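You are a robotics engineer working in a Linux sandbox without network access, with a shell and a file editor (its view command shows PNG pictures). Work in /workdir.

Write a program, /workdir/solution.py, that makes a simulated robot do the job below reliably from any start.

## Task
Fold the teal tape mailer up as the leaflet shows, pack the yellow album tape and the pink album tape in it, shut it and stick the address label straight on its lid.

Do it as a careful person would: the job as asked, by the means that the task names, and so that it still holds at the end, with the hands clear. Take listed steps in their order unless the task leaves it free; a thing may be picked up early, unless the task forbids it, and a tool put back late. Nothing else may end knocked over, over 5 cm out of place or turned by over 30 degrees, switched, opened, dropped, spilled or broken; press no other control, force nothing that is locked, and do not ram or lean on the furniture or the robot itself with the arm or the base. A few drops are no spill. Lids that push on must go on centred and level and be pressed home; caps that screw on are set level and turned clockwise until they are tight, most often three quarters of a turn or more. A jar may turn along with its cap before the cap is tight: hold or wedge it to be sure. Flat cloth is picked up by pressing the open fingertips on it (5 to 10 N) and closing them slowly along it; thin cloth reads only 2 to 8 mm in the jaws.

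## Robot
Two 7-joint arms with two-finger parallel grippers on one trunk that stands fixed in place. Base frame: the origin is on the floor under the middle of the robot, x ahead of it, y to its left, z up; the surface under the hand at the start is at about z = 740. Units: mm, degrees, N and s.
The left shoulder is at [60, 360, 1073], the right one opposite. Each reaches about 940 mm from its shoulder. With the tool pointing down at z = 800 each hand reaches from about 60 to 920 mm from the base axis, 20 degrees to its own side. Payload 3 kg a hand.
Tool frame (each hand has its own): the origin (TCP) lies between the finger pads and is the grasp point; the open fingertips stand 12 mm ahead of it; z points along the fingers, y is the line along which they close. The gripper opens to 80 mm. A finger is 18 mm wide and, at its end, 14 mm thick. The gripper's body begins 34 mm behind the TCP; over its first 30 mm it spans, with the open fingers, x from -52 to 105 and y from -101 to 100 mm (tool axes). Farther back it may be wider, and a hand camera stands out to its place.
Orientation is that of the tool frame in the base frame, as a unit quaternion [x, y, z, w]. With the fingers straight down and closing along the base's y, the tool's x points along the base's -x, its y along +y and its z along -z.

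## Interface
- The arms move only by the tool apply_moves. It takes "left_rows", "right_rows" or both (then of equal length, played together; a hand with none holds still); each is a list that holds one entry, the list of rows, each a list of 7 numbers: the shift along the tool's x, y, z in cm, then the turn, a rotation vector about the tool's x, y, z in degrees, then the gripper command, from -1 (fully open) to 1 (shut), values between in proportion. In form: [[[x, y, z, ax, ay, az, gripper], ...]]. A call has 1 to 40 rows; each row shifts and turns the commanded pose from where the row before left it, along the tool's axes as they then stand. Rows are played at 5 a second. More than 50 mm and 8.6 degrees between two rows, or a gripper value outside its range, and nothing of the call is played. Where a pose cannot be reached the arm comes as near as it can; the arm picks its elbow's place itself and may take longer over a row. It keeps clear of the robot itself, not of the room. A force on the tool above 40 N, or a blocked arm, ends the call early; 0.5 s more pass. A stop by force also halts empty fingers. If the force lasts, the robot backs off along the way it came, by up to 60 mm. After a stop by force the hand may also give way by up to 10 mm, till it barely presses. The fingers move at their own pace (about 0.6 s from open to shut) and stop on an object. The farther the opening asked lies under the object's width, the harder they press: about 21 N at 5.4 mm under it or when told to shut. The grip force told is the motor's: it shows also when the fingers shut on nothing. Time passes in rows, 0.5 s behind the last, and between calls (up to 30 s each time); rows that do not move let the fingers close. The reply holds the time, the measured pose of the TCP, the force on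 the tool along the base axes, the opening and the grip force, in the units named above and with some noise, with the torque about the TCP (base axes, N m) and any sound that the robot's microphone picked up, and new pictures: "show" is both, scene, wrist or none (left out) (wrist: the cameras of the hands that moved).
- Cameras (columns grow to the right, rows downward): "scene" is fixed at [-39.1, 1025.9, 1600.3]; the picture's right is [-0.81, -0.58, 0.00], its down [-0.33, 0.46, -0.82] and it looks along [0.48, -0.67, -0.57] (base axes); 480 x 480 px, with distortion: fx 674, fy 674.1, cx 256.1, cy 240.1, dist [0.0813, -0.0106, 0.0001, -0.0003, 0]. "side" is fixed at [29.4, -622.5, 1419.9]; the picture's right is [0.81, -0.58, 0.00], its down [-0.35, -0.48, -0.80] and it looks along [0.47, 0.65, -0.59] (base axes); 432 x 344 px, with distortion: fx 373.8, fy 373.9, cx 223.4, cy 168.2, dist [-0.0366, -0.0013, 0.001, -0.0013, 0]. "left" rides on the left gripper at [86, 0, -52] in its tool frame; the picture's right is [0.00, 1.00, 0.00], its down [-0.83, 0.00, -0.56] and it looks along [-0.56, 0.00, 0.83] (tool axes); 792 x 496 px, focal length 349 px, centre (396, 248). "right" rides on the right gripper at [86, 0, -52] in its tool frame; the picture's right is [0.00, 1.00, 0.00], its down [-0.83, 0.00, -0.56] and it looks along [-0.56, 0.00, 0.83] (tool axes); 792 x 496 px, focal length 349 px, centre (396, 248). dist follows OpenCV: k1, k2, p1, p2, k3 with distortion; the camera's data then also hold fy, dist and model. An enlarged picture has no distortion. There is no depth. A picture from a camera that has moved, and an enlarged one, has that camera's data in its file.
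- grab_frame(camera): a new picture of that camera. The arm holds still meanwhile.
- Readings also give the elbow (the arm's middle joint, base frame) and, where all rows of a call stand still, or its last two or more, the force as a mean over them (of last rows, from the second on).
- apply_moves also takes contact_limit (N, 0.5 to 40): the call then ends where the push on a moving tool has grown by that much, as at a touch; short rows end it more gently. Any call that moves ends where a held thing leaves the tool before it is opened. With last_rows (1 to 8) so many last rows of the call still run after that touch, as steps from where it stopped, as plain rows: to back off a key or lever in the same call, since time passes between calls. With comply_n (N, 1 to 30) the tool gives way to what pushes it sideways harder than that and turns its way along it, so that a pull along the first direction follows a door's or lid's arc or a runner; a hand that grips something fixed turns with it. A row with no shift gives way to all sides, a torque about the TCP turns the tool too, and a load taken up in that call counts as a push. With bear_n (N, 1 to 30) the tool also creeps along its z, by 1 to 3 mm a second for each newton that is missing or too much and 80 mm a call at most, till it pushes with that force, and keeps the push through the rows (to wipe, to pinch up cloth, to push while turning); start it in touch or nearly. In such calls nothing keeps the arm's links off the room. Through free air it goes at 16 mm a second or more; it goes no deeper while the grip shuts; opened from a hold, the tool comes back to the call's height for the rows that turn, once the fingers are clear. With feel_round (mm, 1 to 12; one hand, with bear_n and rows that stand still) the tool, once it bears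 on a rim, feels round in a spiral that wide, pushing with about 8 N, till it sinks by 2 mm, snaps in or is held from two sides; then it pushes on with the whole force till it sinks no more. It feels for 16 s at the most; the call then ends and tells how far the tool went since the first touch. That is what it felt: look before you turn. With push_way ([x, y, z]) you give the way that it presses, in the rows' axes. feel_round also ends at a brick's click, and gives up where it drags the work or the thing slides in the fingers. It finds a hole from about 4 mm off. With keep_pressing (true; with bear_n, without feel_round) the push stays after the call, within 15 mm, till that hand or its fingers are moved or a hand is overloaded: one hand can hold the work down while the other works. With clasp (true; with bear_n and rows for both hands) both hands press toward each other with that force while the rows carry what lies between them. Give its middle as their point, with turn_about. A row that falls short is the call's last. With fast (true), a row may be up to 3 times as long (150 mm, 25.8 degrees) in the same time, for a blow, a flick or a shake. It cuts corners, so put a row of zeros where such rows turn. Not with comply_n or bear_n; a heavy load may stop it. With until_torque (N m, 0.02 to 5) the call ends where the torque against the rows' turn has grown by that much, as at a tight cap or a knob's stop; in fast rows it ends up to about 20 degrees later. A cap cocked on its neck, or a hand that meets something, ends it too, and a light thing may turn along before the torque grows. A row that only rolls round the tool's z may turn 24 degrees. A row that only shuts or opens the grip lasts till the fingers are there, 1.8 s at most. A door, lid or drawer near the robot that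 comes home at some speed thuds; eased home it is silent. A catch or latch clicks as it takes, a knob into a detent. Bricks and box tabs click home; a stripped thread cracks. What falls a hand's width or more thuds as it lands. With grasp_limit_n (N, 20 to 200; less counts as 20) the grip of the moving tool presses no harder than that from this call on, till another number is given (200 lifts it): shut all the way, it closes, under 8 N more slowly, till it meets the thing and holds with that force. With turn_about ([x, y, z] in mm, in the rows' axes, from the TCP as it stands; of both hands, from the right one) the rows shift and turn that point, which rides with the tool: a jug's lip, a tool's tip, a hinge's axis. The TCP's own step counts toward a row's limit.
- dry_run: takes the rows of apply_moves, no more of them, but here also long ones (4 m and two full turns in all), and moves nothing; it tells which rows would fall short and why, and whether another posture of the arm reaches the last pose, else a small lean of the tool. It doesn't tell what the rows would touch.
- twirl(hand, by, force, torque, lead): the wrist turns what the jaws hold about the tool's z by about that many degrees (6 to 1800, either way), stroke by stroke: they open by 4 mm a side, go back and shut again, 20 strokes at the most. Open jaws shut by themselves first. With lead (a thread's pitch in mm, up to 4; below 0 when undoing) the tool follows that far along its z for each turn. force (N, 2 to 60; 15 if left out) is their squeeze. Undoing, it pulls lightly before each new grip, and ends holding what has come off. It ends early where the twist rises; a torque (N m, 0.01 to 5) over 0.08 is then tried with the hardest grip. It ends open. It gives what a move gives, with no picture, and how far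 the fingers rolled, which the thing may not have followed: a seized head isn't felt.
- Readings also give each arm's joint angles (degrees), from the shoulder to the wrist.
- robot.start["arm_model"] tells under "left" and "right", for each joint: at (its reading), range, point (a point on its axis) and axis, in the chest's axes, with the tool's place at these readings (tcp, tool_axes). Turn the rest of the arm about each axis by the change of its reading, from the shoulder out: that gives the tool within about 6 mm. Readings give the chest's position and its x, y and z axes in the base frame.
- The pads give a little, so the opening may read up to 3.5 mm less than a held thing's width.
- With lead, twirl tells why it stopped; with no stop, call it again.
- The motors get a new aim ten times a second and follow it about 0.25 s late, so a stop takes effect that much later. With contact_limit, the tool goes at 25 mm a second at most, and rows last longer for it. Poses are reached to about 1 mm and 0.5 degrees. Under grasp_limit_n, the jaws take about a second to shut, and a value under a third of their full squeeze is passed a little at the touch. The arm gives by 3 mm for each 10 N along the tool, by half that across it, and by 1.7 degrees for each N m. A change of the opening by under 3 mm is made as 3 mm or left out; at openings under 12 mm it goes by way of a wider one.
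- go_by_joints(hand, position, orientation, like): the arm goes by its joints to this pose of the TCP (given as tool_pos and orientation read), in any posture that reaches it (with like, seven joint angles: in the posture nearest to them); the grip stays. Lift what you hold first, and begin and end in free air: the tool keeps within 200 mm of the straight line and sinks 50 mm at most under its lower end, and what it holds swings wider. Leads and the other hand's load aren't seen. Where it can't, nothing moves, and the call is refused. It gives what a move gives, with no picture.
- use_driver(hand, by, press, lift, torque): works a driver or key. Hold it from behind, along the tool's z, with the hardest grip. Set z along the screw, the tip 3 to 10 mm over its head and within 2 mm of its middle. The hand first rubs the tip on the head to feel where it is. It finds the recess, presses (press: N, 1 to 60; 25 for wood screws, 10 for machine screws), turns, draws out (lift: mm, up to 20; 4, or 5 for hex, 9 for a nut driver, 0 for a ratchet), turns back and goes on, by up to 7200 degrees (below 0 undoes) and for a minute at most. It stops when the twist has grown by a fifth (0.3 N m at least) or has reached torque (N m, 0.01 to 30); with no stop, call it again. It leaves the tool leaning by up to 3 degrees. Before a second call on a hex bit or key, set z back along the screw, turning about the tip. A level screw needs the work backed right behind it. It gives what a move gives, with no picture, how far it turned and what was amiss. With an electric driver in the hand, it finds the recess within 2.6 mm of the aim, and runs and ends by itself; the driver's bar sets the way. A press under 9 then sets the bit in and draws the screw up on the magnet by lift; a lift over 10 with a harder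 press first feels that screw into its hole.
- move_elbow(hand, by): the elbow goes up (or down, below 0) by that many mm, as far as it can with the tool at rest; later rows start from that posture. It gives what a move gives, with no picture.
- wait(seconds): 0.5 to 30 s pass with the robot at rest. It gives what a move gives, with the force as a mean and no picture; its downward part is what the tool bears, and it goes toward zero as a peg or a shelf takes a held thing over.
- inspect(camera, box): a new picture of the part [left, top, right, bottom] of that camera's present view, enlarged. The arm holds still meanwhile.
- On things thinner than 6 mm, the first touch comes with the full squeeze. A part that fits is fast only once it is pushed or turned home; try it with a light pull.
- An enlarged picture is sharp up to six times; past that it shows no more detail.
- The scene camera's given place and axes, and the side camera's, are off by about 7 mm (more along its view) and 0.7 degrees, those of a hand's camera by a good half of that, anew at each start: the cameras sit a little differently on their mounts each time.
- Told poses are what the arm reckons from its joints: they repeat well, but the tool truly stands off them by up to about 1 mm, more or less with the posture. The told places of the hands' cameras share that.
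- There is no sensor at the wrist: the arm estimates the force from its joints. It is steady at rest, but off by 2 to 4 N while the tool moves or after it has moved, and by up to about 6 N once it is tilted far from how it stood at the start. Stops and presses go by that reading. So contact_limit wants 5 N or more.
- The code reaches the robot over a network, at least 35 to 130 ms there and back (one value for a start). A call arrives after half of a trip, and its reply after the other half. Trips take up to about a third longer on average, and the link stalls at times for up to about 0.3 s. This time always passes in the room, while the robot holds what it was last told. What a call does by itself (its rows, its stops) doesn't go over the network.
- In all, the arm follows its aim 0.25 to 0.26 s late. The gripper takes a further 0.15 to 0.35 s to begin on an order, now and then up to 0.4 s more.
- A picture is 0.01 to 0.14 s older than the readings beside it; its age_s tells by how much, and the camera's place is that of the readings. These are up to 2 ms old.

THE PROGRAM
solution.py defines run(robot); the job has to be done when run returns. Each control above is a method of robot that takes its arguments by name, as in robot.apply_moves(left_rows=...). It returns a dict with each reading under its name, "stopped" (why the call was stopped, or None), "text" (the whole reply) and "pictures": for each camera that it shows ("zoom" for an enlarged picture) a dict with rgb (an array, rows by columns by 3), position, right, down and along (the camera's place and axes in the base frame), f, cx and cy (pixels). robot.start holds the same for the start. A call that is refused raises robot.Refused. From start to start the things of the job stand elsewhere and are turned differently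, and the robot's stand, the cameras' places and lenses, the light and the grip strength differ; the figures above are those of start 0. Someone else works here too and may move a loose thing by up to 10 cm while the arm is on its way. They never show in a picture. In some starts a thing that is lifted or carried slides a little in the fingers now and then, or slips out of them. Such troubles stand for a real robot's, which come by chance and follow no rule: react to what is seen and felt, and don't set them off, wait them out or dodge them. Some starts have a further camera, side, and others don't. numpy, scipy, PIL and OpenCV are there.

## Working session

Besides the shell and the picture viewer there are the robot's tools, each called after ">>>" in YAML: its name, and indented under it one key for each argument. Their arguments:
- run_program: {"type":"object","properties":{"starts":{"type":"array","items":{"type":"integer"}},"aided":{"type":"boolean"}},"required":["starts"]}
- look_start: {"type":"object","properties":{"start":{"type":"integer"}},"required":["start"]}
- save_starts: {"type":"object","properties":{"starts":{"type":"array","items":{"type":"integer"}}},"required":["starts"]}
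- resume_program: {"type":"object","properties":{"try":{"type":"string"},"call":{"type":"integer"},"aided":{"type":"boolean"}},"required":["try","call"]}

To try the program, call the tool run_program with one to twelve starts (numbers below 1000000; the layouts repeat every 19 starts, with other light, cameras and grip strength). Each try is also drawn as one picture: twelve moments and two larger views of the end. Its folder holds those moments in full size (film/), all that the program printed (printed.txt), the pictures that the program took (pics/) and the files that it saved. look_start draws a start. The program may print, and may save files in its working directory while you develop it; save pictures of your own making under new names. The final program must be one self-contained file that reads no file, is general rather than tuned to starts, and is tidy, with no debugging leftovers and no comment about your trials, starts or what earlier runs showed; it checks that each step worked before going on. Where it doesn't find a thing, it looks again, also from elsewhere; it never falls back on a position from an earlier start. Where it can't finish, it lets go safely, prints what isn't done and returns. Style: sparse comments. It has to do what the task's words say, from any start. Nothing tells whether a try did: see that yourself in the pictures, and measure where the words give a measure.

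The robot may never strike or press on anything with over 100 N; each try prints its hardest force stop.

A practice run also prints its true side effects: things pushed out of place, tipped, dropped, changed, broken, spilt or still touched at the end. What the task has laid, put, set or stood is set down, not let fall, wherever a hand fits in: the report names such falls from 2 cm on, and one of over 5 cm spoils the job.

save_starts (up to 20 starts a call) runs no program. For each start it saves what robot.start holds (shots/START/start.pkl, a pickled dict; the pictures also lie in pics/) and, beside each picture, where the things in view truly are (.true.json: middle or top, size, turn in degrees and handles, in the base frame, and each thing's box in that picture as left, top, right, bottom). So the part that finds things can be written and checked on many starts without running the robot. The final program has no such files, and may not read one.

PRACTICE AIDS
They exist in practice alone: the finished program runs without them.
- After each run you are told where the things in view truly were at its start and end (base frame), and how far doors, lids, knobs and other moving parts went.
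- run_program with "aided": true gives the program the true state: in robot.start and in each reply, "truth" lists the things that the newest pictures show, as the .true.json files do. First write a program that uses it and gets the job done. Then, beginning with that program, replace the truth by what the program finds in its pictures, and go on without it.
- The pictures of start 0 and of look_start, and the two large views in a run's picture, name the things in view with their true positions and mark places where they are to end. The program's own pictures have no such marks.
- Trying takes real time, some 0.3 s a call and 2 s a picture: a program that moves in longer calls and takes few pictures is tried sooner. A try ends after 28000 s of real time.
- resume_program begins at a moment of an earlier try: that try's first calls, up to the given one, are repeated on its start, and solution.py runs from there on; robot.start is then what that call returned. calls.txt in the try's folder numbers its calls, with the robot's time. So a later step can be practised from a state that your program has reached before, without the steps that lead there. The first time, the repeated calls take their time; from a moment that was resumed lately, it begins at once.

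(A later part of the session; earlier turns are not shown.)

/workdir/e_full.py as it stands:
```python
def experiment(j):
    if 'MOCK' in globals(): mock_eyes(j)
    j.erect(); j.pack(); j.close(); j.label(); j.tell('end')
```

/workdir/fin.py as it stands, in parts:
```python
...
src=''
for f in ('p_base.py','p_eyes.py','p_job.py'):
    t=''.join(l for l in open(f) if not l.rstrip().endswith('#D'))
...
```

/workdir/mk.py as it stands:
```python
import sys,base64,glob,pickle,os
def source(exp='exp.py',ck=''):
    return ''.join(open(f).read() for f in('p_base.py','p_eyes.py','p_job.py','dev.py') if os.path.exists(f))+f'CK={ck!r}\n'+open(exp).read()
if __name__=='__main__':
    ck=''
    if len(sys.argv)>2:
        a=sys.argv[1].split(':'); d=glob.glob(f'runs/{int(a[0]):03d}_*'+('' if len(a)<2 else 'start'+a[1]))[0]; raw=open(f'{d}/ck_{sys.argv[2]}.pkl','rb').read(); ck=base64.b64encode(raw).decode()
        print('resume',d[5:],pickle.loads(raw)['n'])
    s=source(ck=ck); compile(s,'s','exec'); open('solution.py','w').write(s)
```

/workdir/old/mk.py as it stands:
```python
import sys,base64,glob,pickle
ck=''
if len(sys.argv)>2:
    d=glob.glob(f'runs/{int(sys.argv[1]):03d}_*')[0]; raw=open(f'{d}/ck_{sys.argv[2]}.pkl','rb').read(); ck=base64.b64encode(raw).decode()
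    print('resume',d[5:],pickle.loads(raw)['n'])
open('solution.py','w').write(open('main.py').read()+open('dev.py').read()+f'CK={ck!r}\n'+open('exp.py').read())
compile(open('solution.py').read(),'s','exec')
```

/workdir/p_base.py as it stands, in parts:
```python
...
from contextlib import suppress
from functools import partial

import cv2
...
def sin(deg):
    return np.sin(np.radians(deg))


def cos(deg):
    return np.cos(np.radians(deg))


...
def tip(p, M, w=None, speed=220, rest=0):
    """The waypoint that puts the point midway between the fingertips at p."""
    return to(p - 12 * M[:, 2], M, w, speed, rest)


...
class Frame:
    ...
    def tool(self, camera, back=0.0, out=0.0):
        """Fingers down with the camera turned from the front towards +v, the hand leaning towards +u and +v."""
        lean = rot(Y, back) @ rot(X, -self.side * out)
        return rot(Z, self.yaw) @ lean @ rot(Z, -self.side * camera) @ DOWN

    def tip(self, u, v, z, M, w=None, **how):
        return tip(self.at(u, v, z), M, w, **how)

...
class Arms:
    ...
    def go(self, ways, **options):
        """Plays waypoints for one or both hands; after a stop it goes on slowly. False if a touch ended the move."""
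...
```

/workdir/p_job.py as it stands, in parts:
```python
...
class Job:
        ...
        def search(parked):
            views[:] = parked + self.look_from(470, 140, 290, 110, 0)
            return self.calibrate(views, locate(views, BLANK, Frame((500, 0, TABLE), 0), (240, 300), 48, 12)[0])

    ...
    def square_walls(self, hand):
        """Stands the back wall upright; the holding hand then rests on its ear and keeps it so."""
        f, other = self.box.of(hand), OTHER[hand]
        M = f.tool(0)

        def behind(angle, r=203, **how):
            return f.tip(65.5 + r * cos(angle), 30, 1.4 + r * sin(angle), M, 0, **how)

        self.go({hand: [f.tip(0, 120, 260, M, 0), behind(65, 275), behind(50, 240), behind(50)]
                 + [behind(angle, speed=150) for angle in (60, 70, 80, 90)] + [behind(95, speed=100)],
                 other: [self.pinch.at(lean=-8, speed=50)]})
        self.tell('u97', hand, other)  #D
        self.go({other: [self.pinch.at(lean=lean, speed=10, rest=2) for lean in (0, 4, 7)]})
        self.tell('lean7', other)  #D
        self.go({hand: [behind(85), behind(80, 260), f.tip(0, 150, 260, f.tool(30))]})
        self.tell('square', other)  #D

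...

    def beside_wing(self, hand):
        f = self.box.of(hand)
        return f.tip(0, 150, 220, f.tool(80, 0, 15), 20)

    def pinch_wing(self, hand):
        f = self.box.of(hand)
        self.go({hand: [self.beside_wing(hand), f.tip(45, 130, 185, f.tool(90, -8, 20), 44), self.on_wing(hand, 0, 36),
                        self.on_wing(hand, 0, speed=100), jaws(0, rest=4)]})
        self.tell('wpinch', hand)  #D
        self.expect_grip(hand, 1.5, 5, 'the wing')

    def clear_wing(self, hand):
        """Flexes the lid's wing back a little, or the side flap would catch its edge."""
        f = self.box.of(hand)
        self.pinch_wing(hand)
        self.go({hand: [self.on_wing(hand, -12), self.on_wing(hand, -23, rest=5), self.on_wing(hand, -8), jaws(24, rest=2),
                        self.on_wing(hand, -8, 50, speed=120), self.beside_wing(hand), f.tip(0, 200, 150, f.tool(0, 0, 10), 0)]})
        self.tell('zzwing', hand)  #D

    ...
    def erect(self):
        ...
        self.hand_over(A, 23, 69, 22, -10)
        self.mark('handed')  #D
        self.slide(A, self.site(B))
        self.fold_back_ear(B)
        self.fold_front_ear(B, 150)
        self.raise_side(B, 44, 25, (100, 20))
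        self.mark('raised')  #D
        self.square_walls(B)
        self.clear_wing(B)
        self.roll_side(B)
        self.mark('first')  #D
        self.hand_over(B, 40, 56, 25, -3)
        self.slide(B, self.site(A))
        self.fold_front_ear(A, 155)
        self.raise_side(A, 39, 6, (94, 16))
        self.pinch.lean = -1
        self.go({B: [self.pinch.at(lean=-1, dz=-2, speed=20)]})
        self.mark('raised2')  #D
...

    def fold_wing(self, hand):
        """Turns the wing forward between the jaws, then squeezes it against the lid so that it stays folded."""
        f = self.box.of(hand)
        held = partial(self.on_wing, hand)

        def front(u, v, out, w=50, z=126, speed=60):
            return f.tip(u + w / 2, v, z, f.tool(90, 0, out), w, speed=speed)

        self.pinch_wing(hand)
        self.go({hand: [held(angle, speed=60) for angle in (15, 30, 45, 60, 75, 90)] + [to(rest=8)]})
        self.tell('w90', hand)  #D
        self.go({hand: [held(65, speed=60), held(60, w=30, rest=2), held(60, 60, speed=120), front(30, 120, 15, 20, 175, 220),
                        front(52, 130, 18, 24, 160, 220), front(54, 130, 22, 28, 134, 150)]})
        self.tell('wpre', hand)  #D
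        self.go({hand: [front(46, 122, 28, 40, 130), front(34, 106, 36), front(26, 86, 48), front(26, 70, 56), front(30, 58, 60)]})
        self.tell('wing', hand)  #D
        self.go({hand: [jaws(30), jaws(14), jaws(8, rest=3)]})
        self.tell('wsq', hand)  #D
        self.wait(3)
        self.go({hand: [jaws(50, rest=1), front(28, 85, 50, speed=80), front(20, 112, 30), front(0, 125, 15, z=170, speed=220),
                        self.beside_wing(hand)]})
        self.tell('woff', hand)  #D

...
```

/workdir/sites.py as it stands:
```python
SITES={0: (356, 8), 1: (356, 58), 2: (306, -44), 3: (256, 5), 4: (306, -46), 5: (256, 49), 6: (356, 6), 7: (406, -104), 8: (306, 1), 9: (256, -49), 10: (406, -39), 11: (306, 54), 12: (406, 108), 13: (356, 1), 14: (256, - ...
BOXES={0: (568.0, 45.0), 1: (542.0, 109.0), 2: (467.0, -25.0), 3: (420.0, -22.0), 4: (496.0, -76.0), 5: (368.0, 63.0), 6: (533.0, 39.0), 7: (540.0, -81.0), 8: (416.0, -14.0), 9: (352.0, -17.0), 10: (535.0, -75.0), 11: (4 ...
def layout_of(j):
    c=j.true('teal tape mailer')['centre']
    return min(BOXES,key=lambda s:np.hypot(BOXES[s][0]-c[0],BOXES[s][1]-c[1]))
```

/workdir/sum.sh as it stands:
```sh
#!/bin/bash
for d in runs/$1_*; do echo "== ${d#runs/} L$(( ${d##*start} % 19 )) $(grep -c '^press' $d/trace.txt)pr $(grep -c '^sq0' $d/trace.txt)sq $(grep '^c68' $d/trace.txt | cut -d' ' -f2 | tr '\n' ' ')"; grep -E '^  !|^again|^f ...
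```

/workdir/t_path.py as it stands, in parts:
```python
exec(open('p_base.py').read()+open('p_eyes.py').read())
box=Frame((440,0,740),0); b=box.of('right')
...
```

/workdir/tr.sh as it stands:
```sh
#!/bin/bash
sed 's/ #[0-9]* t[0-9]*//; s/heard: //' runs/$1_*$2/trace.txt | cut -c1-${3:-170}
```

```bash
cd /workdir; ./sum.sh 104 60 | grep ==; ./sum.sh 102 60 | grep ==;  for s in 164 166 167; do ./tr.sh 104 $s 170 | grep -E '^(sq|press|hooked)' | head -9; echo; done
```

```text
== 104_start164 L12 2pr 2sq 2.4 
== 104_start165 L13 6pr 3sq 1.9 
== 104_start166 L14 2pr 2sq 1.9 
== 104_start167 L15 4pr 3sq 1.8 
== 104_start168 L16 2pr 2sq 2.1 
== 104_start169 L17 3pr 2sq 1.4 
== 104_start170 L18 2pr 2sq 0.6 
== 104_start178 L7 4pr 3sq 2.0 
== 102_start152 L0 pr sq 
== 102_start153 L1 pr sq 
== 102_start154 L2 pr sq 
== 102_start155 L3 pr sq 
== 102_start156 L4 pr sq 
== 102_start157 L5 pr sq 
== 102_start158 L6 pr sq 
== 102_start159 L7 pr sq 
== 102_start160 L8 pr sq 
== 102_start161 L9 pr sq 
== 102_start162 L10 pr sq 
== 102_start163 L11 pr sq 
square L(-52,69,26.2) F(-1,-1,6) w2.8 box(3,0,4) y0 t2 BW=92.4 bw=92 fw=92 lbe=74 lfe=-2
hooked R(-1,-79,25.6) F(-0,2,0) w36.0 box(4,1,4) y1 t3 tab(56.2,5.1)o90.3 BW=90.3 bw=90 fw=91 lbe=74 lfe=-2 riw=57 row=90 rwt=99
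sq R(-2,-84,26.0) F(-1,5,4) w9.8 box(3,0,4) y0 t3 tab(82.0,3.8)o90.2 lbe=73 lfe=-2 riw=116 rwt=64
sq0 R(-3,-85,24.2) F(-3,2,1) w9.1 box(3,0,3) y1 t1 tab(82.0,3.1)o90.0 fw=88 lbe=73 lfe=-2 riw=110 rwt=70
sq8 R(-2,-85,25.0) F(-3,1,2) w10.5 box(3,0,3) y1 t1 tab(81.9,2.1)o90.4 fw=88 lbe=73 lfe=-2 riw=102 rwt=79
press R(-2,-92,19.3) F(-1,9,12) w15.0 box(0,-4,2) y0 t0 tab(81.9,2.0)o89.7 fw=89 lbe=73 lfe=-2 riw=100 rwt=81 click, click
hooked L(-1,76,25.0) F(1,-0,2) w36.0 box(0,-1,1) y0 t0 tab(50.7,7.9)o90.3 liw=51 low=90 lwt=99 riw=98 rwt=81
sq L(-0,83,24.4) F(1,-2,3) w10.1 box(0,-1,2) y0 t0 tab(82.0,3.6)o90.1 liw=115 lwt=65 riw=98 rwt=81
sq0 L(-0,85,24.0) F(2,-0,1) w9.4 box(0,-1,2) y0 t0 tab(82.0,2.9)o89.9 liw=108 lwt=73 riw=98 rwt=81

square L(-53,69,27.2) F(-1,-0,6) w2.9 box(2,-1,4) y0 t3 BW=92.1 bw=92 fw=92 lbe=74
hooked R(0,-77,26.1) F(-1,1,1) w36.6 box(4,0,4) y1 t3 tab(53.4,10.2)o89.7 BW=90.9 bw=91 fw=91 lbe=81 riw=82 row=90 rwt=70
sq R(0,-85,24.8) F(-1,2,5) w9.9 box(4,1,4) y1 t2 tab(81.9,4.1)o90.4 lbe=80 riw=120 rwt=60
sq0 R(-1,-85,24.2) F(-4,1,-0) w9.0 box(3,1,3) y1 t1 tab(81.8,4.1)o90.4 BW=90.8 lbe=74 riw=119 rwt=60
sq8 R(-0,-86,25.5) F(-4,-3,1) w10.2 box(3,2,3) y1 t1 tab(81.9,3.3)o90.4 lbe=74 riw=112 rwt=68
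press R(0,-91,18.6) F(-5,8,18) w14.5 box(1,-2,2) y0 t0 tab(82.0,1.9)o89.7 lbe=74 riw=99 rwt=81 click, click
hooked L(1,76,26.0) F(-1,-0,1) w35.9 box(0,1,2) y0 t0 BW=87.6 bw=88 liw=50 low=90 lwt=99 riw=98 rwt=81
sq L(1,84,26.6) F(1,-1,4) w9.8 box(0,0,2) y0 t0 tab(82.0,3.9)o90.3 liw=117 lwt=63 riw=98 rwt=81
sq0 L(1,85,26.2) F(-0,3,4) w9.2 box(0,0,2) y0 t0 tab(82.0,3.1)o90.3 liw=110 lwt=70 riw=98 rwt=81

square L(-53,69,26.5) F(-1,-0,6) w2.8 box(1,-2,4) y0 t2 BW=91.8 bw=92 fw=92 lbe=74
hooked R(-0,-77,25.2) F(-2,-1,2) w36.4 box(2,-1,4) y0 t2 tab(53.0,10.5)o89.9 BW=91.0 bw=91 fw=91 lbe=80 riw=84 row=90 rwt=69
sq R(0,-84,24.0) F(1,-3,0) w9.8 box(3,0,3) y1 t2 tab(81.9,4.2)o90.4 fw=92 lbe=79 riw=120 rlw=3 rwt=59
sq0 R(-1,-85,23.4) F(-5,-4,0) w9.0 box(1,1,2) y1 t1 tab(81.8,4.1)o90.4 fw=91 lbe=74 riw=120 rlw=3 rwt=60
sq8 R(-0,-84,24.3) F(-3,-9,2) w10.1 box(2,2,3) y1 t1 tab(81.9,4.0)o90.4 lbe=74 riw=119 rlw=3 rwt=61
press R(-1,-91,20.1) F(-7,4,23) w14.3 box(0,-3,2) y0 t0 tab(81.9,3.2)o90.1 bw=82 lbe=74 riw=111 rwt=69
press R(-0,-91,18.8) F(-7,3,29) w14.0 box(0,-3,2) y0 t0 tab(81.9,2.0)o90.0 bw=83 lbe=74 riw=100 rwt=80
sq R(0,-84,23.3) F(-1,-4,-0) w9.8 box(0,0,2) y0 t1 tab(82.0,3.4)o90.0 bw=88 lbe=74 riw=112 rwt=68
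sq0 R(1,-85,23.8) F(-1,-5,1) w9.2 box(0,0,2) y0 t0 tab(81.9,2.8)o90.3 BW=87.6 bw=88 lbe=74 riw=108 rwt=73
grep: runs/102_start152/trace.txt: No such file or directory
grep: runs/102_start152/trace.txt: No such file or directory
grep: runs/102_start152/trace.txt: No such file or directory
grep: runs/102_start152/trace.txt: No such file or directory
grep: runs/102_start153/trace.txt: No such file or directory
grep: runs/102_start153/trace.txt: No such file or directory
grep: runs/102_start153/trace.txt: No such file or directory
grep: runs/102_start153/trace.txt: No such file or directory
grep: runs/102_start154/trace.txt: No such file or directory
grep: runs/102_start154/trace.txt: No such file or directory
grep: runs/102_start154/trace.txt: No such file or directory
grep: runs/102_start154/trace.txt: No such file or directory
grep: runs/102_start155/trace.txt: No such file or directory
grep: runs/102_start155/trace.txt: No such file or directory
grep: runs/102_start155/trace.txt: No such file or directory
grep: runs/102_start155/trace.txt: No such file or directory
grep: runs/102_start156/trace.txt: No such file or directory
grep: runs/102_start156/trace.txt: No such file or directory
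grep: runs/102_start156/trace.txt: No such file or directory
grep: runs/102_start156/trace.txt: No such file or directory
grep: runs/102_start157/trace.txt: No such file or directory
grep: runs/102_start157/trace.txt: No such file or directory
grep: runs/102_start157/trace.txt: No such file or directory
grep: runs/102_start157/trace.txt: No such file or directory
grep: runs/102_start158/trace.txt: No such file or directory
grep: runs/102_start158/trace.txt: No such file or directory
grep: runs/102_start158/trace.txt: No such file or directory
grep: runs/102_start158/trace.txt: No such file or directory
grep: runs/102_start159/trace.txt: No such file or directory
grep: runs/102_start159/trace.txt: No such file or directory
grep: runs/102_start159/trace.txt: No such file or directory
grep: runs/102_start159/trace.txt: No such file or directory
grep: runs/102_start160/trace.txt: No such file or directory
grep: runs/102_start160/trace.txt: No such file or directory
grep: runs/102_start160/trace.txt: No such file or directory
grep: runs/102_start160/trace.txt: No such file or directory
grep: runs/102_start161/trace.txt: No such file or directory
grep: runs/102_start161/trace.txt: No such file or directory
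grep: runs/102_start161/trace.txt: No such file or directory
grep: runs/102_start161/trace.txt: No such file or directory
grep: runs/102_start162/trace.txt: No such file or directory
grep: runs/102_start162/trace.txt: No such file or directory
grep: runs/102_start162/trace.txt: No such file or directory
grep: runs/102_start162/trace.txt: No such file or directory
grep: runs/102_start163/trace.txt: No such file or directory
grep: runs/102_start163/trace.txt: No such file or directory
grep: runs/102_start163/trace.txt: No such file or directory
grep: runs/102_start163/trace.txt: No such file or directory
```

```bash
cd /workdir; cp p_job.py old/p_job_106.py; python3 - <<'E'
import re
s=open('p_job.py').read(); o=open('old/p_job_102.py').read()
def fn(t,name):
    m=re.search(r'    def %s\(.*?(?=\n    def |\n    # ----)'%name,t,re.S); return m.group(0)
print(fn(o,'fold_wing'))
for n in('on_wing','beside_wing','pinch_wing','clear_wing'): s=s.replace(fn(s,n)+'\n','')
s=s.replace(fn(s,'fold_wing'),fn(o,'fold_wing'))
s=s.replace("        self.clear_wing(B)\n","")
s=s.replace('''            return f.tip(65.5 + r * cos(angle), 30, 1.4 + r * sin(angle), M, 0, **how)
''','''            return f.tip(65.5 + r * cos(angle), 30, 1.4 + r * sin(angle), M, 0, **how)

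        def before(angle, **how):
            return f.tip(45.5 + 135 * sin(angle), 30, 62 + 135 * cos(angle), M, 0, **how)
''')
s=s.replace('''        self.go({hand: [behind(85), behind(80, 260), f.tip(0, 150, 260, f.tool(30))]})
''','''        self.go({hand: [behind(85), behind(82, 255), f.tip(10, 30, 255, M), before(-12), before(23, speed=70, rest=4),  # keeps the lid's wing
                        before(-10, speed=100), f.tip(0, 60, 255, M), f.tip(0, 150, 260, f.tool(30))]})  # out of the side flap's way
''')
s=s.replace('''"""Stands the back wall upright; the holding hand then rests on its ear and keeps it so."""''','''"""Stands the back wall upright, where the holding hand keeps it by its ear, and flexes the lid back out of the side flap's way."""''')
s=s.replace("  # keeps the lid's wing\n","\n").replace("  # out of the side flap's way\n","\n")
open('p_job.py','w').write(s)
b=open('p_base.py').read().replace('from functools import partial\n',''); open('p_base.py','w').write(b)
E
diff old/p_job_102.py p_job.py; cat sites.py e_full.py > exp.py; LIM=4 python3 mock.py exp.py
```

```text
    def fold_wing(self, hand):
        """Turns the wing forward between the jaws, then squeezes it against the lid so that it stays folded."""
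        f = self.box.of(hand)
        clear = f.tip(0, 150, 220, f.tool(80, 0, 15), 20)

        def held(angle, up=0, w=None, **how):
            M = rot(Z, f.side * angle) @ f.tool(90, 0, 25)
            return tip(f.at(56.5 - 36 * sin(angle), 77.5 + 36 * cos(angle), 126) - up * M[:, 2], M, w, **how)

        def front(u, v, out, w=50, z=126, speed=60):
            return f.tip(u + w / 2, v, z, f.tool(90, 0, out), w, speed=speed)

        self.go({hand: [clear, f.tip(45, 130, 185, f.tool(90, -8, 20), 44), held(0, 36), held(0, speed=100), jaws(0, rest=4)]})
        self.tell('wpinch', hand)  #D
        self.expect_grip(hand, 1.5, 5, 'the wing')
        self.go({hand: [held(angle, speed=60) for angle in (15, 30, 45, 60, 75, 90)] + [to(rest=8)]})
        self.tell('w90', hand)  #D
        self.go({hand: [held(65, speed=60), held(60, w=30, rest=2), held(60, 60, speed=120), front(30, 120, 15, 20, 175, 220),
                        front(52, 130, 18, 24, 160, 220), front(54, 130, 22, 28, 134, 150)]})
        self.tell('wpre', hand)  #D
        self.go({hand: [front(46, 122, 28, 40, 130), front(34, 106, 36), front(26, 86, 48), front(26, 70, 56), front(30, 58, 60)]})
        self.tell('wing', hand)  #D
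        self.go({hand: [jaws(30), jaws(14), jaws(8, rest=3)]})
        self.tell('wsq', hand)  #D
        self.wait(3)
        self.go({hand: [jaws(50, rest=1), front(28, 85, 50, speed=80), front(20, 112, 30), front(0, 125, 15, z=170, speed=220), clear]})
        self.tell('woff', hand)  #D

328c328
<         """Stands the back wall upright; the holding hand then rests on its ear and keeps it so."""
---
>         """Stands the back wall upright, where the holding hand keeps it by its ear, and flexes the lid back out of the side flap's way."""
334a335,337
>         def before(angle, **how):
>             return f.tip(45.5 + 135 * sin(angle), 30, 62 + 135 * cos(angle), M, 0, **how)
> 
336c339
<                  + [behind(angle, speed=150) for angle in (60, 70, 80, 90)] + [behind(97, speed=100)],
---
>                  + [behind(angle, speed=150) for angle in (60, 70, 80, 90)] + [behind(95, speed=100)],
341c344,345
<         self.go({hand: [behind(85), behind(80, 260), f.tip(0, 150, 260, M), f.tip(0, 200, 150, f.tool(0, 0, 10))]})
---
>         self.go({hand: [behind(85), behind(82, 255), f.tip(10, 30, 255, M), before(-12), before(23, speed=70, rest=4),
>                         before(-10, speed=100), f.tip(0, 60, 255, M), f.tip(0, 150, 260, f.tool(30))]})
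445c449,450
<     def gate(self):
---
>     def gate(self, u=15):
>         """The waypoint beside the box by which the right hand goes to and from the holder."""
447c452
<         return b.tip(min(-40, self.edge + 190 - b.origin[0]), 170, 170, b.tool(80), speed=150)
---
>         return b.tip(min(u, self.edge + 190 - b.origin[0]), 170, 170, b.tool(80), speed=150)
506c511
<             if share > 0.6:
---
>             if share > 0.68:
526c531
<             way = [to(over + Z * (TABLE + 180 - over[2]), M, w, 150), to(over, M, speed=100, rest=1), to(p, M, speed=40)]
---
>             way = [to(over + Z * (TABLE + z - over[2]), M, w, 150, rest=1) for z in (180, max(105, over[2] - TABLE))] + [to(over), to(p)]
547c552
<         self.go({'right': self.arms.travel('right', self.gate(), f.tip(-40, 100, 230, f.tool(40, 0, 20), speed=150), tip(mine, M, speed=150)),
---
>         self.go({'right': self.arms.travel('right', self.gate(-40), f.tip(-40, 100, 230, f.tool(40, 0, 20), speed=150), tip(mine, M, speed=150)),
560c565
<         near = b.tip(-45, 40, 170, b.tool(90, -15), speed=150)
---
>         near = b.tip(-20, 70, 170, b.tool(90, -28), speed=150)
576a582,588
>     def has_filled(self, before):
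>         """True if much of the box's inside looks different than in the earlier view."""
>         points = self.box.origin + block(range(-50, 51, 4), range(-76, 77, 4), [37])[None] @ self.box.axes.T
>         now, then = (view.sample(colour, points, 1.5) for view in (*self.look('right'), before))
>         self.seen('filled', None, np.mean(np.linalg.norm(now - then, axis=2) > 1.5))  #D
>         return np.mean(np.linalg.norm(now - then, axis=2) > 1.5) > 0.18
> 
580,584c592,593
<             fallen = self.slots != slots and self.spot_change(before)
<             if not fallen:
<                 self.slots = slots
<                 self.take_tape()
<             elif all(abs(self.box.local(fallen.origin)) < (45, 70, 1)):
---
>             taken = self.slots != slots
>             if taken and self.has_filled(before):
586c595,596
<             else:
---
>             fallen = taken and self.spot_change(before)
>             if fallen:
587a598,600
>             else:
>                 self.slots = slots
>                 self.take_tape()
593,595c606
<         middle = min(view.mean(teal, self.box, range(-15, 26, 5), range(-40, 41, 5), [floor + 17]) for view in self.look(*SIDE))
<         self.seen('tape in', None, middle)  #D
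<         if middle > 0.3:
---
>         if not self.has_filled(before):
in | R:lid body [19x 0]
out | R:lid body [19x 0]
skew | l0  [11x 0]; l15  [3]; r0  [4 5 9 14 15]; r20  [8 16]
lab | nearL  [0:4 13:-6 17:-32]
skewl15 | L j2 [3]
off | R:pickup body [7:3]
wing | R j2 [7:2 10:2 12:3]
wing' | L j2 [7:4 10:4 12:4]
T138 | R:pickup l6 [8:4]
skewl0 | nearL  [13:3 17:-23]
labup | nearL  [13:1 17:-25]
labpinch | nearL  [13:-3 17:-28]
peeled | nearL  [13:-3 17:-28]
turned | nearR  [15:-4]
be1 | L:labelfe l5p [15:3]
be' | R:picksup body [15]
be1' | R:picksup body [15:2]
end | Jr:pickup l6 [15]
```

```bash
cd /workdir; python3 - <<'E'
s=open('p_job.py').read()
s=s.replace("before(-10, speed=100), f.tip(0, 60, 255, M), f.tip(0, 150, 260, f.tool(30))]})","before(-10, speed=100), f.tip(0, 60, 255, M), f.tip(0, 150, 260, M), f.tip(0, 200, 150, f.tool(0, 0, 10))]})")
open('p_job.py','w').write(s)
E
cat sites.py e_full.py > exp.py; python3 mk.py
```

```text
(no output)
```

>>> run_program:
  starts: [171,172,173,174,175,176,177,179,180,186,187,197]
  aided: true

```text
start 171: the program ran to its end; ended at 90 s after 43 calls; force stops 0; side effects: none; picture: runs/107_start171/film.png
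truly, at the start (base frame, mm): teal tape mailer middle [568.0, 45.0, 741.0], turned -91.0 degrees; yellow album tape middle [468.0, -349.0, 783.0], turned -136.0 degrees; teal tape mailer inside top [572.0, 45.0, 743.0], turned -91.0 degrees; pink album tape middle [516.0, -400.0, 783.0], turned -136.0 degrees; address label middle [470.0, 382.0, 815.0], turned -85.0 degrees; tape holder middle [492.0, -375.0, 751.0], turned -136.0 degrees; mailer leaflet middle [766.0, 390.0, 873.0], turned -88.0 degrees; teal tape mailer left inner wall middle [573.0, 231.0, 741.0], turned to 0.0 degrees (shut 90.0, open 0.0); teal tape mailer left wall top middle [572.0, 198.0, 741.0], turned to 0.0 degrees (shut 90.0, open 0.0); label feeder middle [508.0, 385.0, 777.0], turned -85.0 degrees; teal tape mailer right inner wall middle [564.0, -141.0, 741.0], turned to 0.0 degrees (shut 90.0, open 0.0); teal tape mailer left outer wall middle [571.0, 164.0, 741.0], turned to -0.0 degrees (shut 90.0, open 0.0); teal tape mailer left back ear middle [657.0, 153.0, 741.0], turned to 0.0 degrees (shut 90.0, open 0.0); preamp tube middle [520.0, -507.0, 780.0], turned -90.0 degrees; power tube middle [585.0, -507.0, 794.0], turned -90.0 degrees; teal tape mailer right wall top middle [565.0, -108.0, 741.0], turned to 0.0 degrees (shut 90.0, open 0.0)
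truly, at the end (base frame, mm): teal tape mailer middle [463.0, 4.0, 776.0], turned -89.0 degrees; yellow album tape middle [468.0, -349.0, 783.0], turned -136.0 degrees; teal tape mailer inside top [467.0, 4.0, 775.0], turned -89.0 degrees; pink album tape middle [516.0, -400.0, 783.0], turned -136.0 degrees; address label middle [470.0, 382.0, 815.0], turned -85.0 degrees; teal tape mailer left front ear middle [408.0, 113.0, 837.0], turned to -0.0 degrees (shut 90.0, open 0.0); teal tape mailer right front ear middle [411.0, -107.0, 837.0], turned to 0.0 degrees (shut 90.0, open 0.0); teal tape mailer left inner wall middle [461.0, 190.0, 776.0], turned to -0.0 degrees (shut 90.0, open 0.0); teal tape mailer right inner wall middle [466.0, -182.0, 776.0], turned to -0.0 degrees (shut 90.0, open 0.0); teal tape mailer left wall top middle [461.0, 157.0, 776.0], turned to -0.0 degrees (shut 90.0, open 0.0); teal tape mailer right wall top middle [466.0, -149.0, 776.0], turned to -0.0 degrees (shut 90.0, open 0.0); teal tape mailer left outer wall middle [461.0, 123.0, 776.0], turned to 0.4 degrees (shut 90.0, open 0.0); teal tape mailer right outer wall middle [465.0, -115.0, 776.0], turned to 0.4 degrees (shut 90.0, open 0.0); teal tape mailer front wall middle [409.0, 3.0, 838.0], turned to 36.9 degrees (shut 90.0, open 0.0); label feeder middle [508.0, 385.0, 777.0], turned -85.0 degrees; tape holder middle [492.0, -375.0, 751.0], turned -136.0 degrees
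truly, parts that move: teal tape mailer left inner wall turns from 90 (shut) to 0 (open) degrees: 0 at the start, 0 to 0 on the way, -0 at the end; teal tape mailer left wall top turns from 90 (shut) to 0 (open) degrees: 0 at the start, 0 to 0 on the way, -0 at the end; teal tape mailer right inner wall turns from 90 (shut) to 0 (open) degrees: 0 at the start, 0 to 0 on the way, -0 at the end; teal tape mailer left outer wall turns from 90 (shut) to 0 (open) degrees: -0 at the start, -0 to 0.7 on the way, 0.4 at the end; teal tape mailer left back ear turns from 90 (shut) to 0 (open) degrees: 0 at the start, 0 to 0.1 on the way, 0.1 at the end; teal tape mailer right wall top turns from 90 (shut) to 0 (open) degrees: 0 at the start, 0 to 0 on the way, -0 at the end; teal tape mailer left front ear turns from 90 (shut) to 0 (open) degrees: -0 at the start, -0 to -0 on the way, -0 at the end; teal tape mailer right front ear turns from 90 (shut) to 0 (open) degrees: -0 at the start, -0 to -0 on the way, 0 at the end
FAILED the back wall does not stay up
fail t82 L(10,260,280.0) F(-2,-2,2) w50.0 R(-56,-60,35.3) F(0,2,1) w2.9 box(1,-1,6) y0 t4 bw=37 fw=85

start 172: the program ran to its end; ended at 493 s after 208 calls; force stops 0; side effects: none; picture: runs/107_start172/film.png
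truly, at the start (base frame, mm): teal tape mailer middle [542.0, 109.0, 741.0], turned -102.0 degrees; yellow album tape middle [508.0, -342.0, 783.0], turned -42.0 degrees; teal tape mailer inside top [546.0, 108.0, 743.0], turned -102.0 degrees; pink album tape middle [555.0, -289.0, 783.0], turned -42.0 degrees; address label middle [562.0, 399.0, 815.0], turned -76.0 degrees; teal tape mailer right inner wall middle [504.0, -73.0, 741.0], turned to 0.0 degrees (shut 90.0, open 0.0); teal tape mailer left wall top middle [573.0, 259.0, 741.0], turned to 0.0 degrees (shut 90.0, open 0.0); teal tape mailer left outer wall middle [566.0, 226.0, 741.0], turned to -0.0 degrees (shut 90.0, open 0.0); teal tape mailer left inner wall middle [579.0, 291.0, 741.0], turned to 0.0 degrees (shut 90.0, open 0.0); teal tape mailer right wall top middle [511.0, -41.0, 741.0], turned to 0.0 degrees (shut 90.0, open 0.0); teal tape mailer left back ear middle [648.0, 199.0, 741.0], turned to 0.0 degrees (shut 90.0, open 0.0); tape holder middle [531.0, -316.0, 751.0], turned -42.0 degrees; label feeder middle [599.0, 407.0, 777.0], turned -76.0 degrees; teal tape mailer left front ear middle [480.0, 234.0, 741.0], turned to -0.0 degrees (shut 90.0, open 0.0); teal tape mailer right outer wall middle [518.0, -7.0, 741.0], turned to -0.0 degrees (shut 90.0, open 0.0); teal tape mailer right back ear middle [604.0, -16.0, 741.0], turned to 0.0 degrees (shut 90.0, open 0.0)
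truly, at the end (base frame, mm): teal tape mailer middle [439.0, 23.0, 741.0], turned -90.0 degrees; yellow album tape middle [436.0, 22.0, 751.0], turned -89.0 degrees; teal tape mailer inside top [443.0, 23.0, 743.0], turned -90.0 degrees; pink album tape middle [457.0, 22.0, 768.0], turned -90.0 degrees; address label middle [439.0, 2.0, 802.0], turned -90.0 degrees; teal tape mailer right wall top middle [439.0, -62.0, 803.0], turned to 80.8 degrees (shut 90.0, open 0.0); teal tape mailer right front ear middle [407.0, -62.0, 771.0], turned to 89.5 degrees (shut 90.0, open 0.0); teal tape mailer right outer wall middle [439.0, -66.0, 772.0], turned to 89.6 degrees (shut 90.0, open 0.0); teal tape mailer right lid wing middle [440.0, -51.0, 778.0], turned to 97.4 degrees (shut 90.0, open 0.0); teal tape mailer left wall top middle [439.0, 108.0, 803.0], turned to 83.5 degrees (shut 90.0, open 0.0); teal tape mailer right inner wall middle [439.0, -59.0, 774.0], turned to 98.4 degrees (shut 90.0, open 0.0); teal tape mailer right back ear middle [470.0, -62.0, 770.0], turned to 89.5 degrees (shut 90.0, open 0.0); teal tape mailer lid middle [440.0, 23.0, 800.0], turned to 91.5 degrees (shut 90.0, open 0.0); teal tape mailer left outer wall middle [439.0, 111.0, 772.0], turned to 89.6 degrees (shut 90.0, open 0.0); teal tape mailer left front ear middle [407.0, 108.0, 771.0], turned to 89.5 degrees (shut 90.0, open 0.0); teal tape mailer left inner wall middle [439.0, 104.0, 773.0], turned to 95.7 degrees (shut 90.0, open 0.0)
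truly, parts that move: teal tape mailer right inner wall turns from 90 (shut) to 0 (open) degrees: 0 at the start, 0 to 120 on the way, 98.4 at the end; teal tape mailer left wall top turns from 90 (shut) to 0 (open) degrees: 0 at the start, 0 to 99.1 on the way, 83.5 at the end; teal tape mailer left outer wall turns from 90 (shut) to 0 (open) degrees: -0 at the start, -0.1 to 90.5 on the way, 89.6 at the end; teal tape mailer left inner wall turns from 90 (shut) to 0 (open) degrees: 0 at the start, 0 to 115.8 on the way, 95.7 at the end; teal tape mailer right wall top turns from 90 (shut) to 0 (open) degrees: 0 at the start, 0 to 81 on the way, 80.8 at the end; teal tape mailer left back ear turns from 90 (shut) to 0 (open) degrees: 0 at the start, 0 to 133.5 on the way, 89.5 at the end; teal tape mailer left front ear turns from 90 (shut) to 0 (open) degrees: -0 at the start, -0 to 152.8 on the way, 89.5 at the end; teal tape mailer right outer wall turns from 90 (shut) to 0 (open) degrees: -0 at the start, -0.6 to 99.5 on the way, 89.6 at the end
end t492 box(2,1,1) y0 t0 lid=92 liw=96 lwt=84 riw=98 rlw=97 rwt=81 ~A(2,-20,62)y-90t2 ~P(20,-0,28)y-90t180 ~Y(-1,-0,11)y-89t180

start 173: the program ran to its end; ended at 491 s after 215 calls; force stops 0; side effects: none; picture: runs/107_start173/film.png
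truly, at the start (base frame, mm): teal tape mailer middle [467.0, -25.0, 741.0], turned -100.0 degrees; yellow album tape middle [525.0, -407.0, 783.0], turned 100.0 degrees; teal tape mailer inside top [471.0, -25.0, 743.0], turned -100.0 degrees; pink album tape middle [456.0, -419.0, 783.0], turned 100.0 degrees; address label middle [462.0, 330.0, 815.0], turned -60.0 degrees; power tube middle [535.0, -557.0, 794.0], turned -90.0 degrees; tape holder middle [490.0, -413.0, 751.0], turned 100.0 degrees; preamp tube middle [470.0, -557.0, 780.0], turned -90.0 degrees; pickup leaflet middle [726.0, -420.0, 873.0], turned 90.0 degrees; teal tape mailer left back ear middle [570.0, 69.0, 741.0], turned to 0.0 degrees (shut 90.0, open 0.0); teal tape mailer left wall top middle [493.0, 126.0, 741.0], turned to 0.0 degrees (shut 90.0, open 0.0); teal tape mailer left inner wall middle [498.0, 159.0, 741.0], turned to 0.0 degrees (shut 90.0, open 0.0); rectifier tube middle [535.0, -615.0, 788.0], turned -90.0 degrees; teal tape mailer left outer wall middle [487.0, 93.0, 741.0], turned to -0.0 degrees (shut 90.0, open 0.0); preamp tube middle [470.0, -615.0, 780.0], turned -90.0 degrees; teal tape mailer left lid wing middle [654.0, 44.0, 741.0], turned to 0.0 degrees (shut 90.0, open 0.0)
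truly, at the end (base frame, mm): teal tape mailer middle [439.0, -43.0, 741.0], turned -90.0 degrees; yellow album tape middle [451.0, -41.0, 751.0], turned 90.0 degrees; teal tape mailer inside top [443.0, -43.0, 743.0], turned -90.0 degrees; pink album tape middle [445.0, -41.0, 768.0], turned 95.0 degrees; address label middle [440.0, -61.0, 802.0], turned -89.0 degrees; teal tape mailer left wall top middle [439.0, 42.0, 803.0], turned to 82.3 degrees (shut 90.0, open 0.0); teal tape mailer right wall top middle [440.0, -128.0, 803.0], turned to 90.2 degrees (shut 90.0, open 0.0); teal tape mailer left outer wall middle [439.0, 45.0, 772.0], turned to 89.6 degrees (shut 90.0, open 0.0); teal tape mailer left front ear middle [407.0, 42.0, 771.0], turned to 89.5 degrees (shut 90.0, open 0.0); teal tape mailer left lid wing middle [440.0, 31.0, 778.0], turned to 98.0 degrees (shut 90.0, open 0.0); teal tape mailer left inner wall middle [439.0, 38.0, 773.0], turned to 97.0 degrees (shut 90.0, open 0.0); teal tape mailer right outer wall middle [440.0, -132.0, 772.0], turned to 89.6 degrees (shut 90.0, open 0.0); teal tape mailer right front ear middle [408.0, -128.0, 771.0], turned to 89.5 degrees (shut 90.0, open 0.0); teal tape mailer right lid wing middle [441.0, -117.0, 778.0], turned to 97.9 degrees (shut 90.0, open 0.0); teal tape mailer right inner wall middle [440.0, -124.0, 772.0], turned to 89.1 degrees (shut 90.0, open 0.0); teal tape mailer left back ear middle [470.0, 42.0, 770.0], turned to 89.5 degrees (shut 90.0, open 0.0)
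truly, parts that move: teal tape mailer left back ear turns from 90 (shut) to 0 (open) degrees: 0 at the start, 0 to 130.7 on the way, 89.5 at the end; teal tape mailer left wall top turns from 90 (shut) to 0 (open) degrees: 0 at the start, 0 to 99 on the way, 82.3 at the end; teal tape mailer left inner wall turns from 90 (shut) to 0 (open) degrees: 0 at the start, 0 to 115.7 on the way, 97 at the end; teal tape mailer left outer wall turns from 90 (shut) to 0 (open) degrees: -0 at the start, -0 to 90.4 on the way, 89.6 at the end; teal tape mailer left lid wing turns from 90 (shut) to 0 (open) degrees: 0 at the start, -4.2 to 168.9 on the way, 98 at the end; teal tape mailer right inner wall turns from 90 (shut) to 0 (open) degrees: 0 at the start, 0 to 120.3 on the way, 89.1 at the end; teal tape mailer right wall top turns from 90 (shut) to 0 (open) degrees: 0 at the start, 0 to 90.4 on the way, 90.2 at the end; teal tape mailer right outer wall turns from 90 (shut) to 0 (open) degrees: -0 at the start, -0.7 to 101.6 on the way, 89.6 at the end
end t491 box(-0,-0,1) y-0 t0 liw=97 llw=98 lwt=82 rlw=98 ~A(0,-18,62)y-89t2 ~P(6,2,28)y95t0 ~Y(12,2,11)y90t0

start 174: the program ran to its end; ended at 504 s after 215 calls; force stops 0; side effects: none; picture: runs/107_start174/film.png
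truly, at the start (base frame, mm): teal tape mailer middle [420.0, -22.0, 741.0], turned -91.0 degrees; yellow album tape middle [397.0, -316.0, 783.0], turned -99.0 degrees; teal tape mailer inside top [424.0, -22.0, 743.0], turned -91.0 degrees; pink album tape middle [466.0, -327.0, 783.0], turned -99.0 degrees; address label middle [374.0, 387.0, 815.0], turned -125.0 degrees; teal tape mailer left back ear middle [508.0, 86.0, 741.0], turned to 0.0 degrees (shut 90.0, open 0.0); pickup leaflet middle [676.0, -370.0, 873.0], turned 90.0 degrees; teal tape mailer left inner wall middle [423.0, 164.0, 741.0], turned to 0.0 degrees (shut 90.0, open 0.0); teal tape mailer left wall top middle [423.0, 130.0, 741.0], turned to 0.0 degrees (shut 90.0, open 0.0); teal tape mailer left outer wall middle [422.0, 97.0, 741.0], turned to -0.0 degrees (shut 90.0, open 0.0); teal tape mailer left lid wing middle [595.0, 74.0, 741.0], turned to 0.0 degrees (shut 90.0, open 0.0); tape holder middle [431.0, -321.0, 751.0], turned -99.0 degrees; teal tape mailer back wall middle [508.0, -24.0, 741.0], turned to -0.0 degrees (shut 90.0, open 0.0); teal tape mailer left front ear middle [337.0, 89.0, 741.0], turned to -0.0 degrees (shut 90.0, open 0.0); teal tape mailer lid middle [593.0, -25.0, 741.0], turned to -0.0 degrees (shut 90.0, open 0.0); power tube middle [485.0, -507.0, 794.0], turned -90.0 degrees
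truly, at the end (base frame, mm): teal tape mailer middle [420.0, 4.0, 741.0], turned -89.0 degrees; yellow album tape middle [424.0, 5.0, 751.0], turned -89.0 degrees; teal tape mailer inside top [424.0, 4.0, 743.0], turned -89.0 degrees; pink album tape middle [430.0, 6.0, 768.0], turned -87.0 degrees; address label middle [420.0, -16.0, 802.0], turned -89.0 degrees; teal tape mailer left wall top middle [420.0, 89.0, 803.0], turned to 81.9 degrees (shut 90.0, open 0.0); teal tape mailer right wall top middle [421.0, -81.0, 803.0], turned to 84.5 degrees (shut 90.0, open 0.0); label feeder middle [405.0, 366.0, 777.0], turned -125.0 degrees; teal tape mailer left outer wall middle [420.0, 93.0, 772.0], turned to 89.6 degrees (shut 90.0, open 0.0); teal tape mailer left lid wing middle [421.0, 78.0, 778.0], turned to 99.2 degrees (shut 90.0, open 0.0); teal tape mailer left inner wall middle [420.0, 86.0, 773.0], turned to 97.3 degrees (shut 90.0, open 0.0); teal tape mailer left front ear middle [388.0, 89.0, 771.0], turned to 89.5 degrees (shut 90.0, open 0.0); teal tape mailer right outer wall middle [421.0, -84.0, 772.0], turned to 89.6 degrees (shut 90.0, open 0.0); tape holder middle [431.0, -321.0, 751.0], turned -99.0 degrees; teal tape mailer left back ear middle [451.0, 90.0, 770.0], turned to 89.5 degrees (shut 90.0, open 0.0); teal tape mailer right lid wing middle [422.0, -70.0, 778.0], turned to 96.7 degrees (shut 90.0, open 0.0)
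truly, parts that move: teal tape mailer left back ear turns from 90 (shut) to 0 (open) degrees: 0 at the start, 0 to 129.4 on the way, 89.5 at the end; teal tape mailer left inner wall turns from 90 (shut) to 0 (open) degrees: 0 at the start, 0 to 119.3 on the way, 97.3 at the end; teal tape mailer left wall top turns from 90 (shut) to 0 (open) degrees: 0 at the start, 0 to 99.1 on the way, 81.9 at the end; teal tape mailer left outer wall turns from 90 (shut) to 0 (open) degrees: -0 at the start, -0.1 to 90.4 on the way, 89.6 at the end; teal tape mailer left lid wing turns from 90 (shut) to 0 (open) degrees: 0 at the start, -3.6 to 169.6 on the way, 99.2 at the end; teal tape mailer back wall turns from 90 (shut) to 0 (open) degrees: -0 at the start, -0 to 136.6 on the way, 90.9 at the end; teal tape mailer left front ear turns from 90 (shut) to 0 (open) degrees: -0 at the start, -2.5 to 152.4 on the way, 89.5 at the end; teal tape mailer lid turns from 90 (shut) to 0 (open) degrees: -0 at the start, -6.7 to 91.5 on the way, 91.5 at the end
end t503 box(3,1,1) y0 t0 liw=97 llw=99 lwt=82 rlw=97 rwt=84 ~A(3,-19,62)y-90t2 ~P(13,3,28)y-88t180 ~Y(7,2,11)y-90t180

start 175: the program ran to its end; ended at 505 s after 215 calls; force stops 0; side effects: none; picture: runs/107_start175/film.png
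truly, at the start (base frame, mm): teal tape mailer middle [496.0, -76.0, 741.0], turned -85.0 degrees; yellow album tape middle [464.0, -345.0, 783.0], turned 172.0 degrees; teal tape mailer inside top [500.0, -75.0, 743.0], turned -85.0 degrees; pink album tape middle [454.0, -415.0, 783.0], turned 172.0 degrees; address label middle [415.0, 279.0, 815.0], turned -87.0 degrees; teal tape mailer left wall top middle [483.0, 77.0, 741.0], turned to 0.0 degrees (shut 90.0, open 0.0); teal tape mailer left inner wall middle [480.0, 110.0, 741.0], turned to 0.0 degrees (shut 90.0, open 0.0); teal tape mailer left outer wall middle [486.0, 43.0, 741.0], turned to -0.0 degrees (shut 90.0, open 0.0); teal tape mailer left front ear middle [401.0, 27.0, 741.0], turned to -0.0 degrees (shut 90.0, open 0.0); teal tape mailer left back ear middle [572.0, 41.0, 741.0], turned to 0.0 degrees (shut 90.0, open 0.0); tape holder middle [459.0, -380.0, 751.0], turned 172.0 degrees; label feeder middle [453.0, 281.0, 777.0], turned -87.0 degrees; teal tape mailer right inner wall middle [511.0, -261.0, 741.0], turned to 0.0 degrees (shut 90.0, open 0.0); teal tape mailer front wall middle [409.0, -83.0, 741.0], turned to 0.0 degrees (shut 90.0, open 0.0); teal tape mailer back wall middle [582.0, -69.0, 741.0], turned to -0.0 degrees (shut 90.0, open 0.0); teal tape mailer left lid wing middle [660.0, 38.0, 741.0], turned to 0.0 degrees (shut 90.0, open 0.0)
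truly, at the end (base frame, mm): teal tape mailer middle [439.0, -44.0, 741.0], turned -90.0 degrees; yellow album tape middle [430.0, -44.0, 751.0], turned -91.0 degrees; teal tape mailer inside top [443.0, -44.0, 743.0], turned -90.0 degrees; pink album tape middle [457.0, -45.0, 768.0], turned -90.0 degrees; address label middle [440.0, -62.0, 802.0], turned -90.0 degrees; teal tape mailer left wall top middle [438.0, 41.0, 803.0], turned to 82.0 degrees (shut 90.0, open 0.0); teal tape mailer right wall top middle [439.0, -129.0, 803.0], turned to 85.3 degrees (shut 90.0, open 0.0); label feeder middle [453.0, 281.0, 777.0], turned -87.0 degrees; teal tape mailer left outer wall middle [438.0, 45.0, 772.0], turned to 89.6 degrees (shut 90.0, open 0.0); teal tape mailer left front ear middle [406.0, 41.0, 771.0], turned to 89.5 degrees (shut 90.0, open 0.0); teal tape mailer right outer wall middle [439.0, -132.0, 772.0], turned to 89.6 degrees (shut 90.0, open 0.0); teal tape mailer left lid wing middle [439.0, 30.0, 778.0], turned to 97.3 degrees (shut 90.0, open 0.0); teal tape mailer right front ear middle [407.0, -129.0, 771.0], turned to 89.5 degrees (shut 90.0, open 0.0); teal tape mailer left inner wall middle [438.0, 38.0, 773.0], turned to 97.3 degrees (shut 90.0, open 0.0); teal tape mailer right lid wing middle [440.0, -118.0, 778.0], turned to 96.4 degrees (shut 90.0, open 0.0); teal tape mailer right inner wall middle [439.0, -125.0, 773.0], turned to 94.0 degrees (shut 90.0, open 0.0)
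truly, parts that move: teal tape mailer left wall top turns from 90 (shut) to 0 (open) degrees: 0 at the start, 0 to 99.1 on the way, 82 at the end; teal tape mailer left inner wall turns from 90 (shut) to 0 (open) degrees: 0 at the start, 0 to 118.7 on the way, 97.3 at the end; teal tape mailer left outer wall turns from 90 (shut) to 0 (open) degrees: -0 at the start, -0.1 to 90.4 on the way, 89.6 at the end; teal tape mailer left front ear turns from 90 (shut) to 0 (open) degrees: -0 at the start, -0 to 151.1 on the way, 89.5 at the end; teal tape mailer left back ear turns from 90 (shut) to 0 (open) degrees: 0 at the start, 0 to 131.5 on the way, 89.5 at the end; teal tape mailer right inner wall turns from 90 (shut) to 0 (open) degrees: 0 at the start, 0 to 120.5 on the way, 94 at the end; teal tape mailer front wall turns from 90 (shut) to 0 (open) degrees: 0 at the start, -31.1 to 92.4 on the way, 89.3 at the end; teal tape mailer back wall turns from 90 (shut) to 0 (open) degrees: -0 at the start, -0 to 136.4 on the way, 90.9 at the end
end t504 box(-0,-0,1) y-0 t0 liw=97 llw=97 lwt=82 riw=94 rlw=96 rwt=85 ~A(1,-18,62)y-90t2 ~P(18,-1,28)y-90t180 ~Y(-9,-0,11)y-91t180

start 176: the program ran to its end; ended at 502 s after 218 calls; force stops 0; side effects: none; picture: runs/107_start176/film.png
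truly, at the start (base frame, mm): teal tape mailer middle [368.0, 63.0, 741.0], turned -91.0 degrees; yellow album tape middle [434.0, -268.0, 783.0], turned 147.0 degrees; teal tape mailer inside top [372.0, 63.0, 743.0], turned -91.0 degrees; pink album tape middle [395.0, -326.0, 783.0], turned 147.0 degrees; address label middle [355.0, 348.0, 815.0], turned -74.0 degrees; pickup leaflet middle [676.0, -320.0, 873.0], turned 90.0 degrees; power tube middle [485.0, -457.0, 794.0], turned -90.0 degrees; tape holder middle [415.0, -297.0, 751.0], turned 147.0 degrees; teal tape mailer left lid wing middle [544.0, 158.0, 741.0], turned to 0.0 degrees (shut 90.0, open 0.0); preamp tube middle [420.0, -457.0, 780.0], turned -90.0 degrees; mailer leaflet middle [633.0, 435.0, 873.0], turned -90.0 degrees; rectifier tube middle [485.0, -515.0, 788.0], turned -90.0 degrees; teal tape mailer tuck flap middle [622.0, 57.0, 741.0], turned to -0.0 degrees (shut 90.0, open 0.0); blue pole magnet middle [815.0, 205.0, 759.0], turned 90.0 degrees; red pole magnet middle [815.0, 232.0, 759.0], turned 90.0 degrees; blue pole magnet middle [815.0, 178.0, 759.0], turned 90.0 degrees
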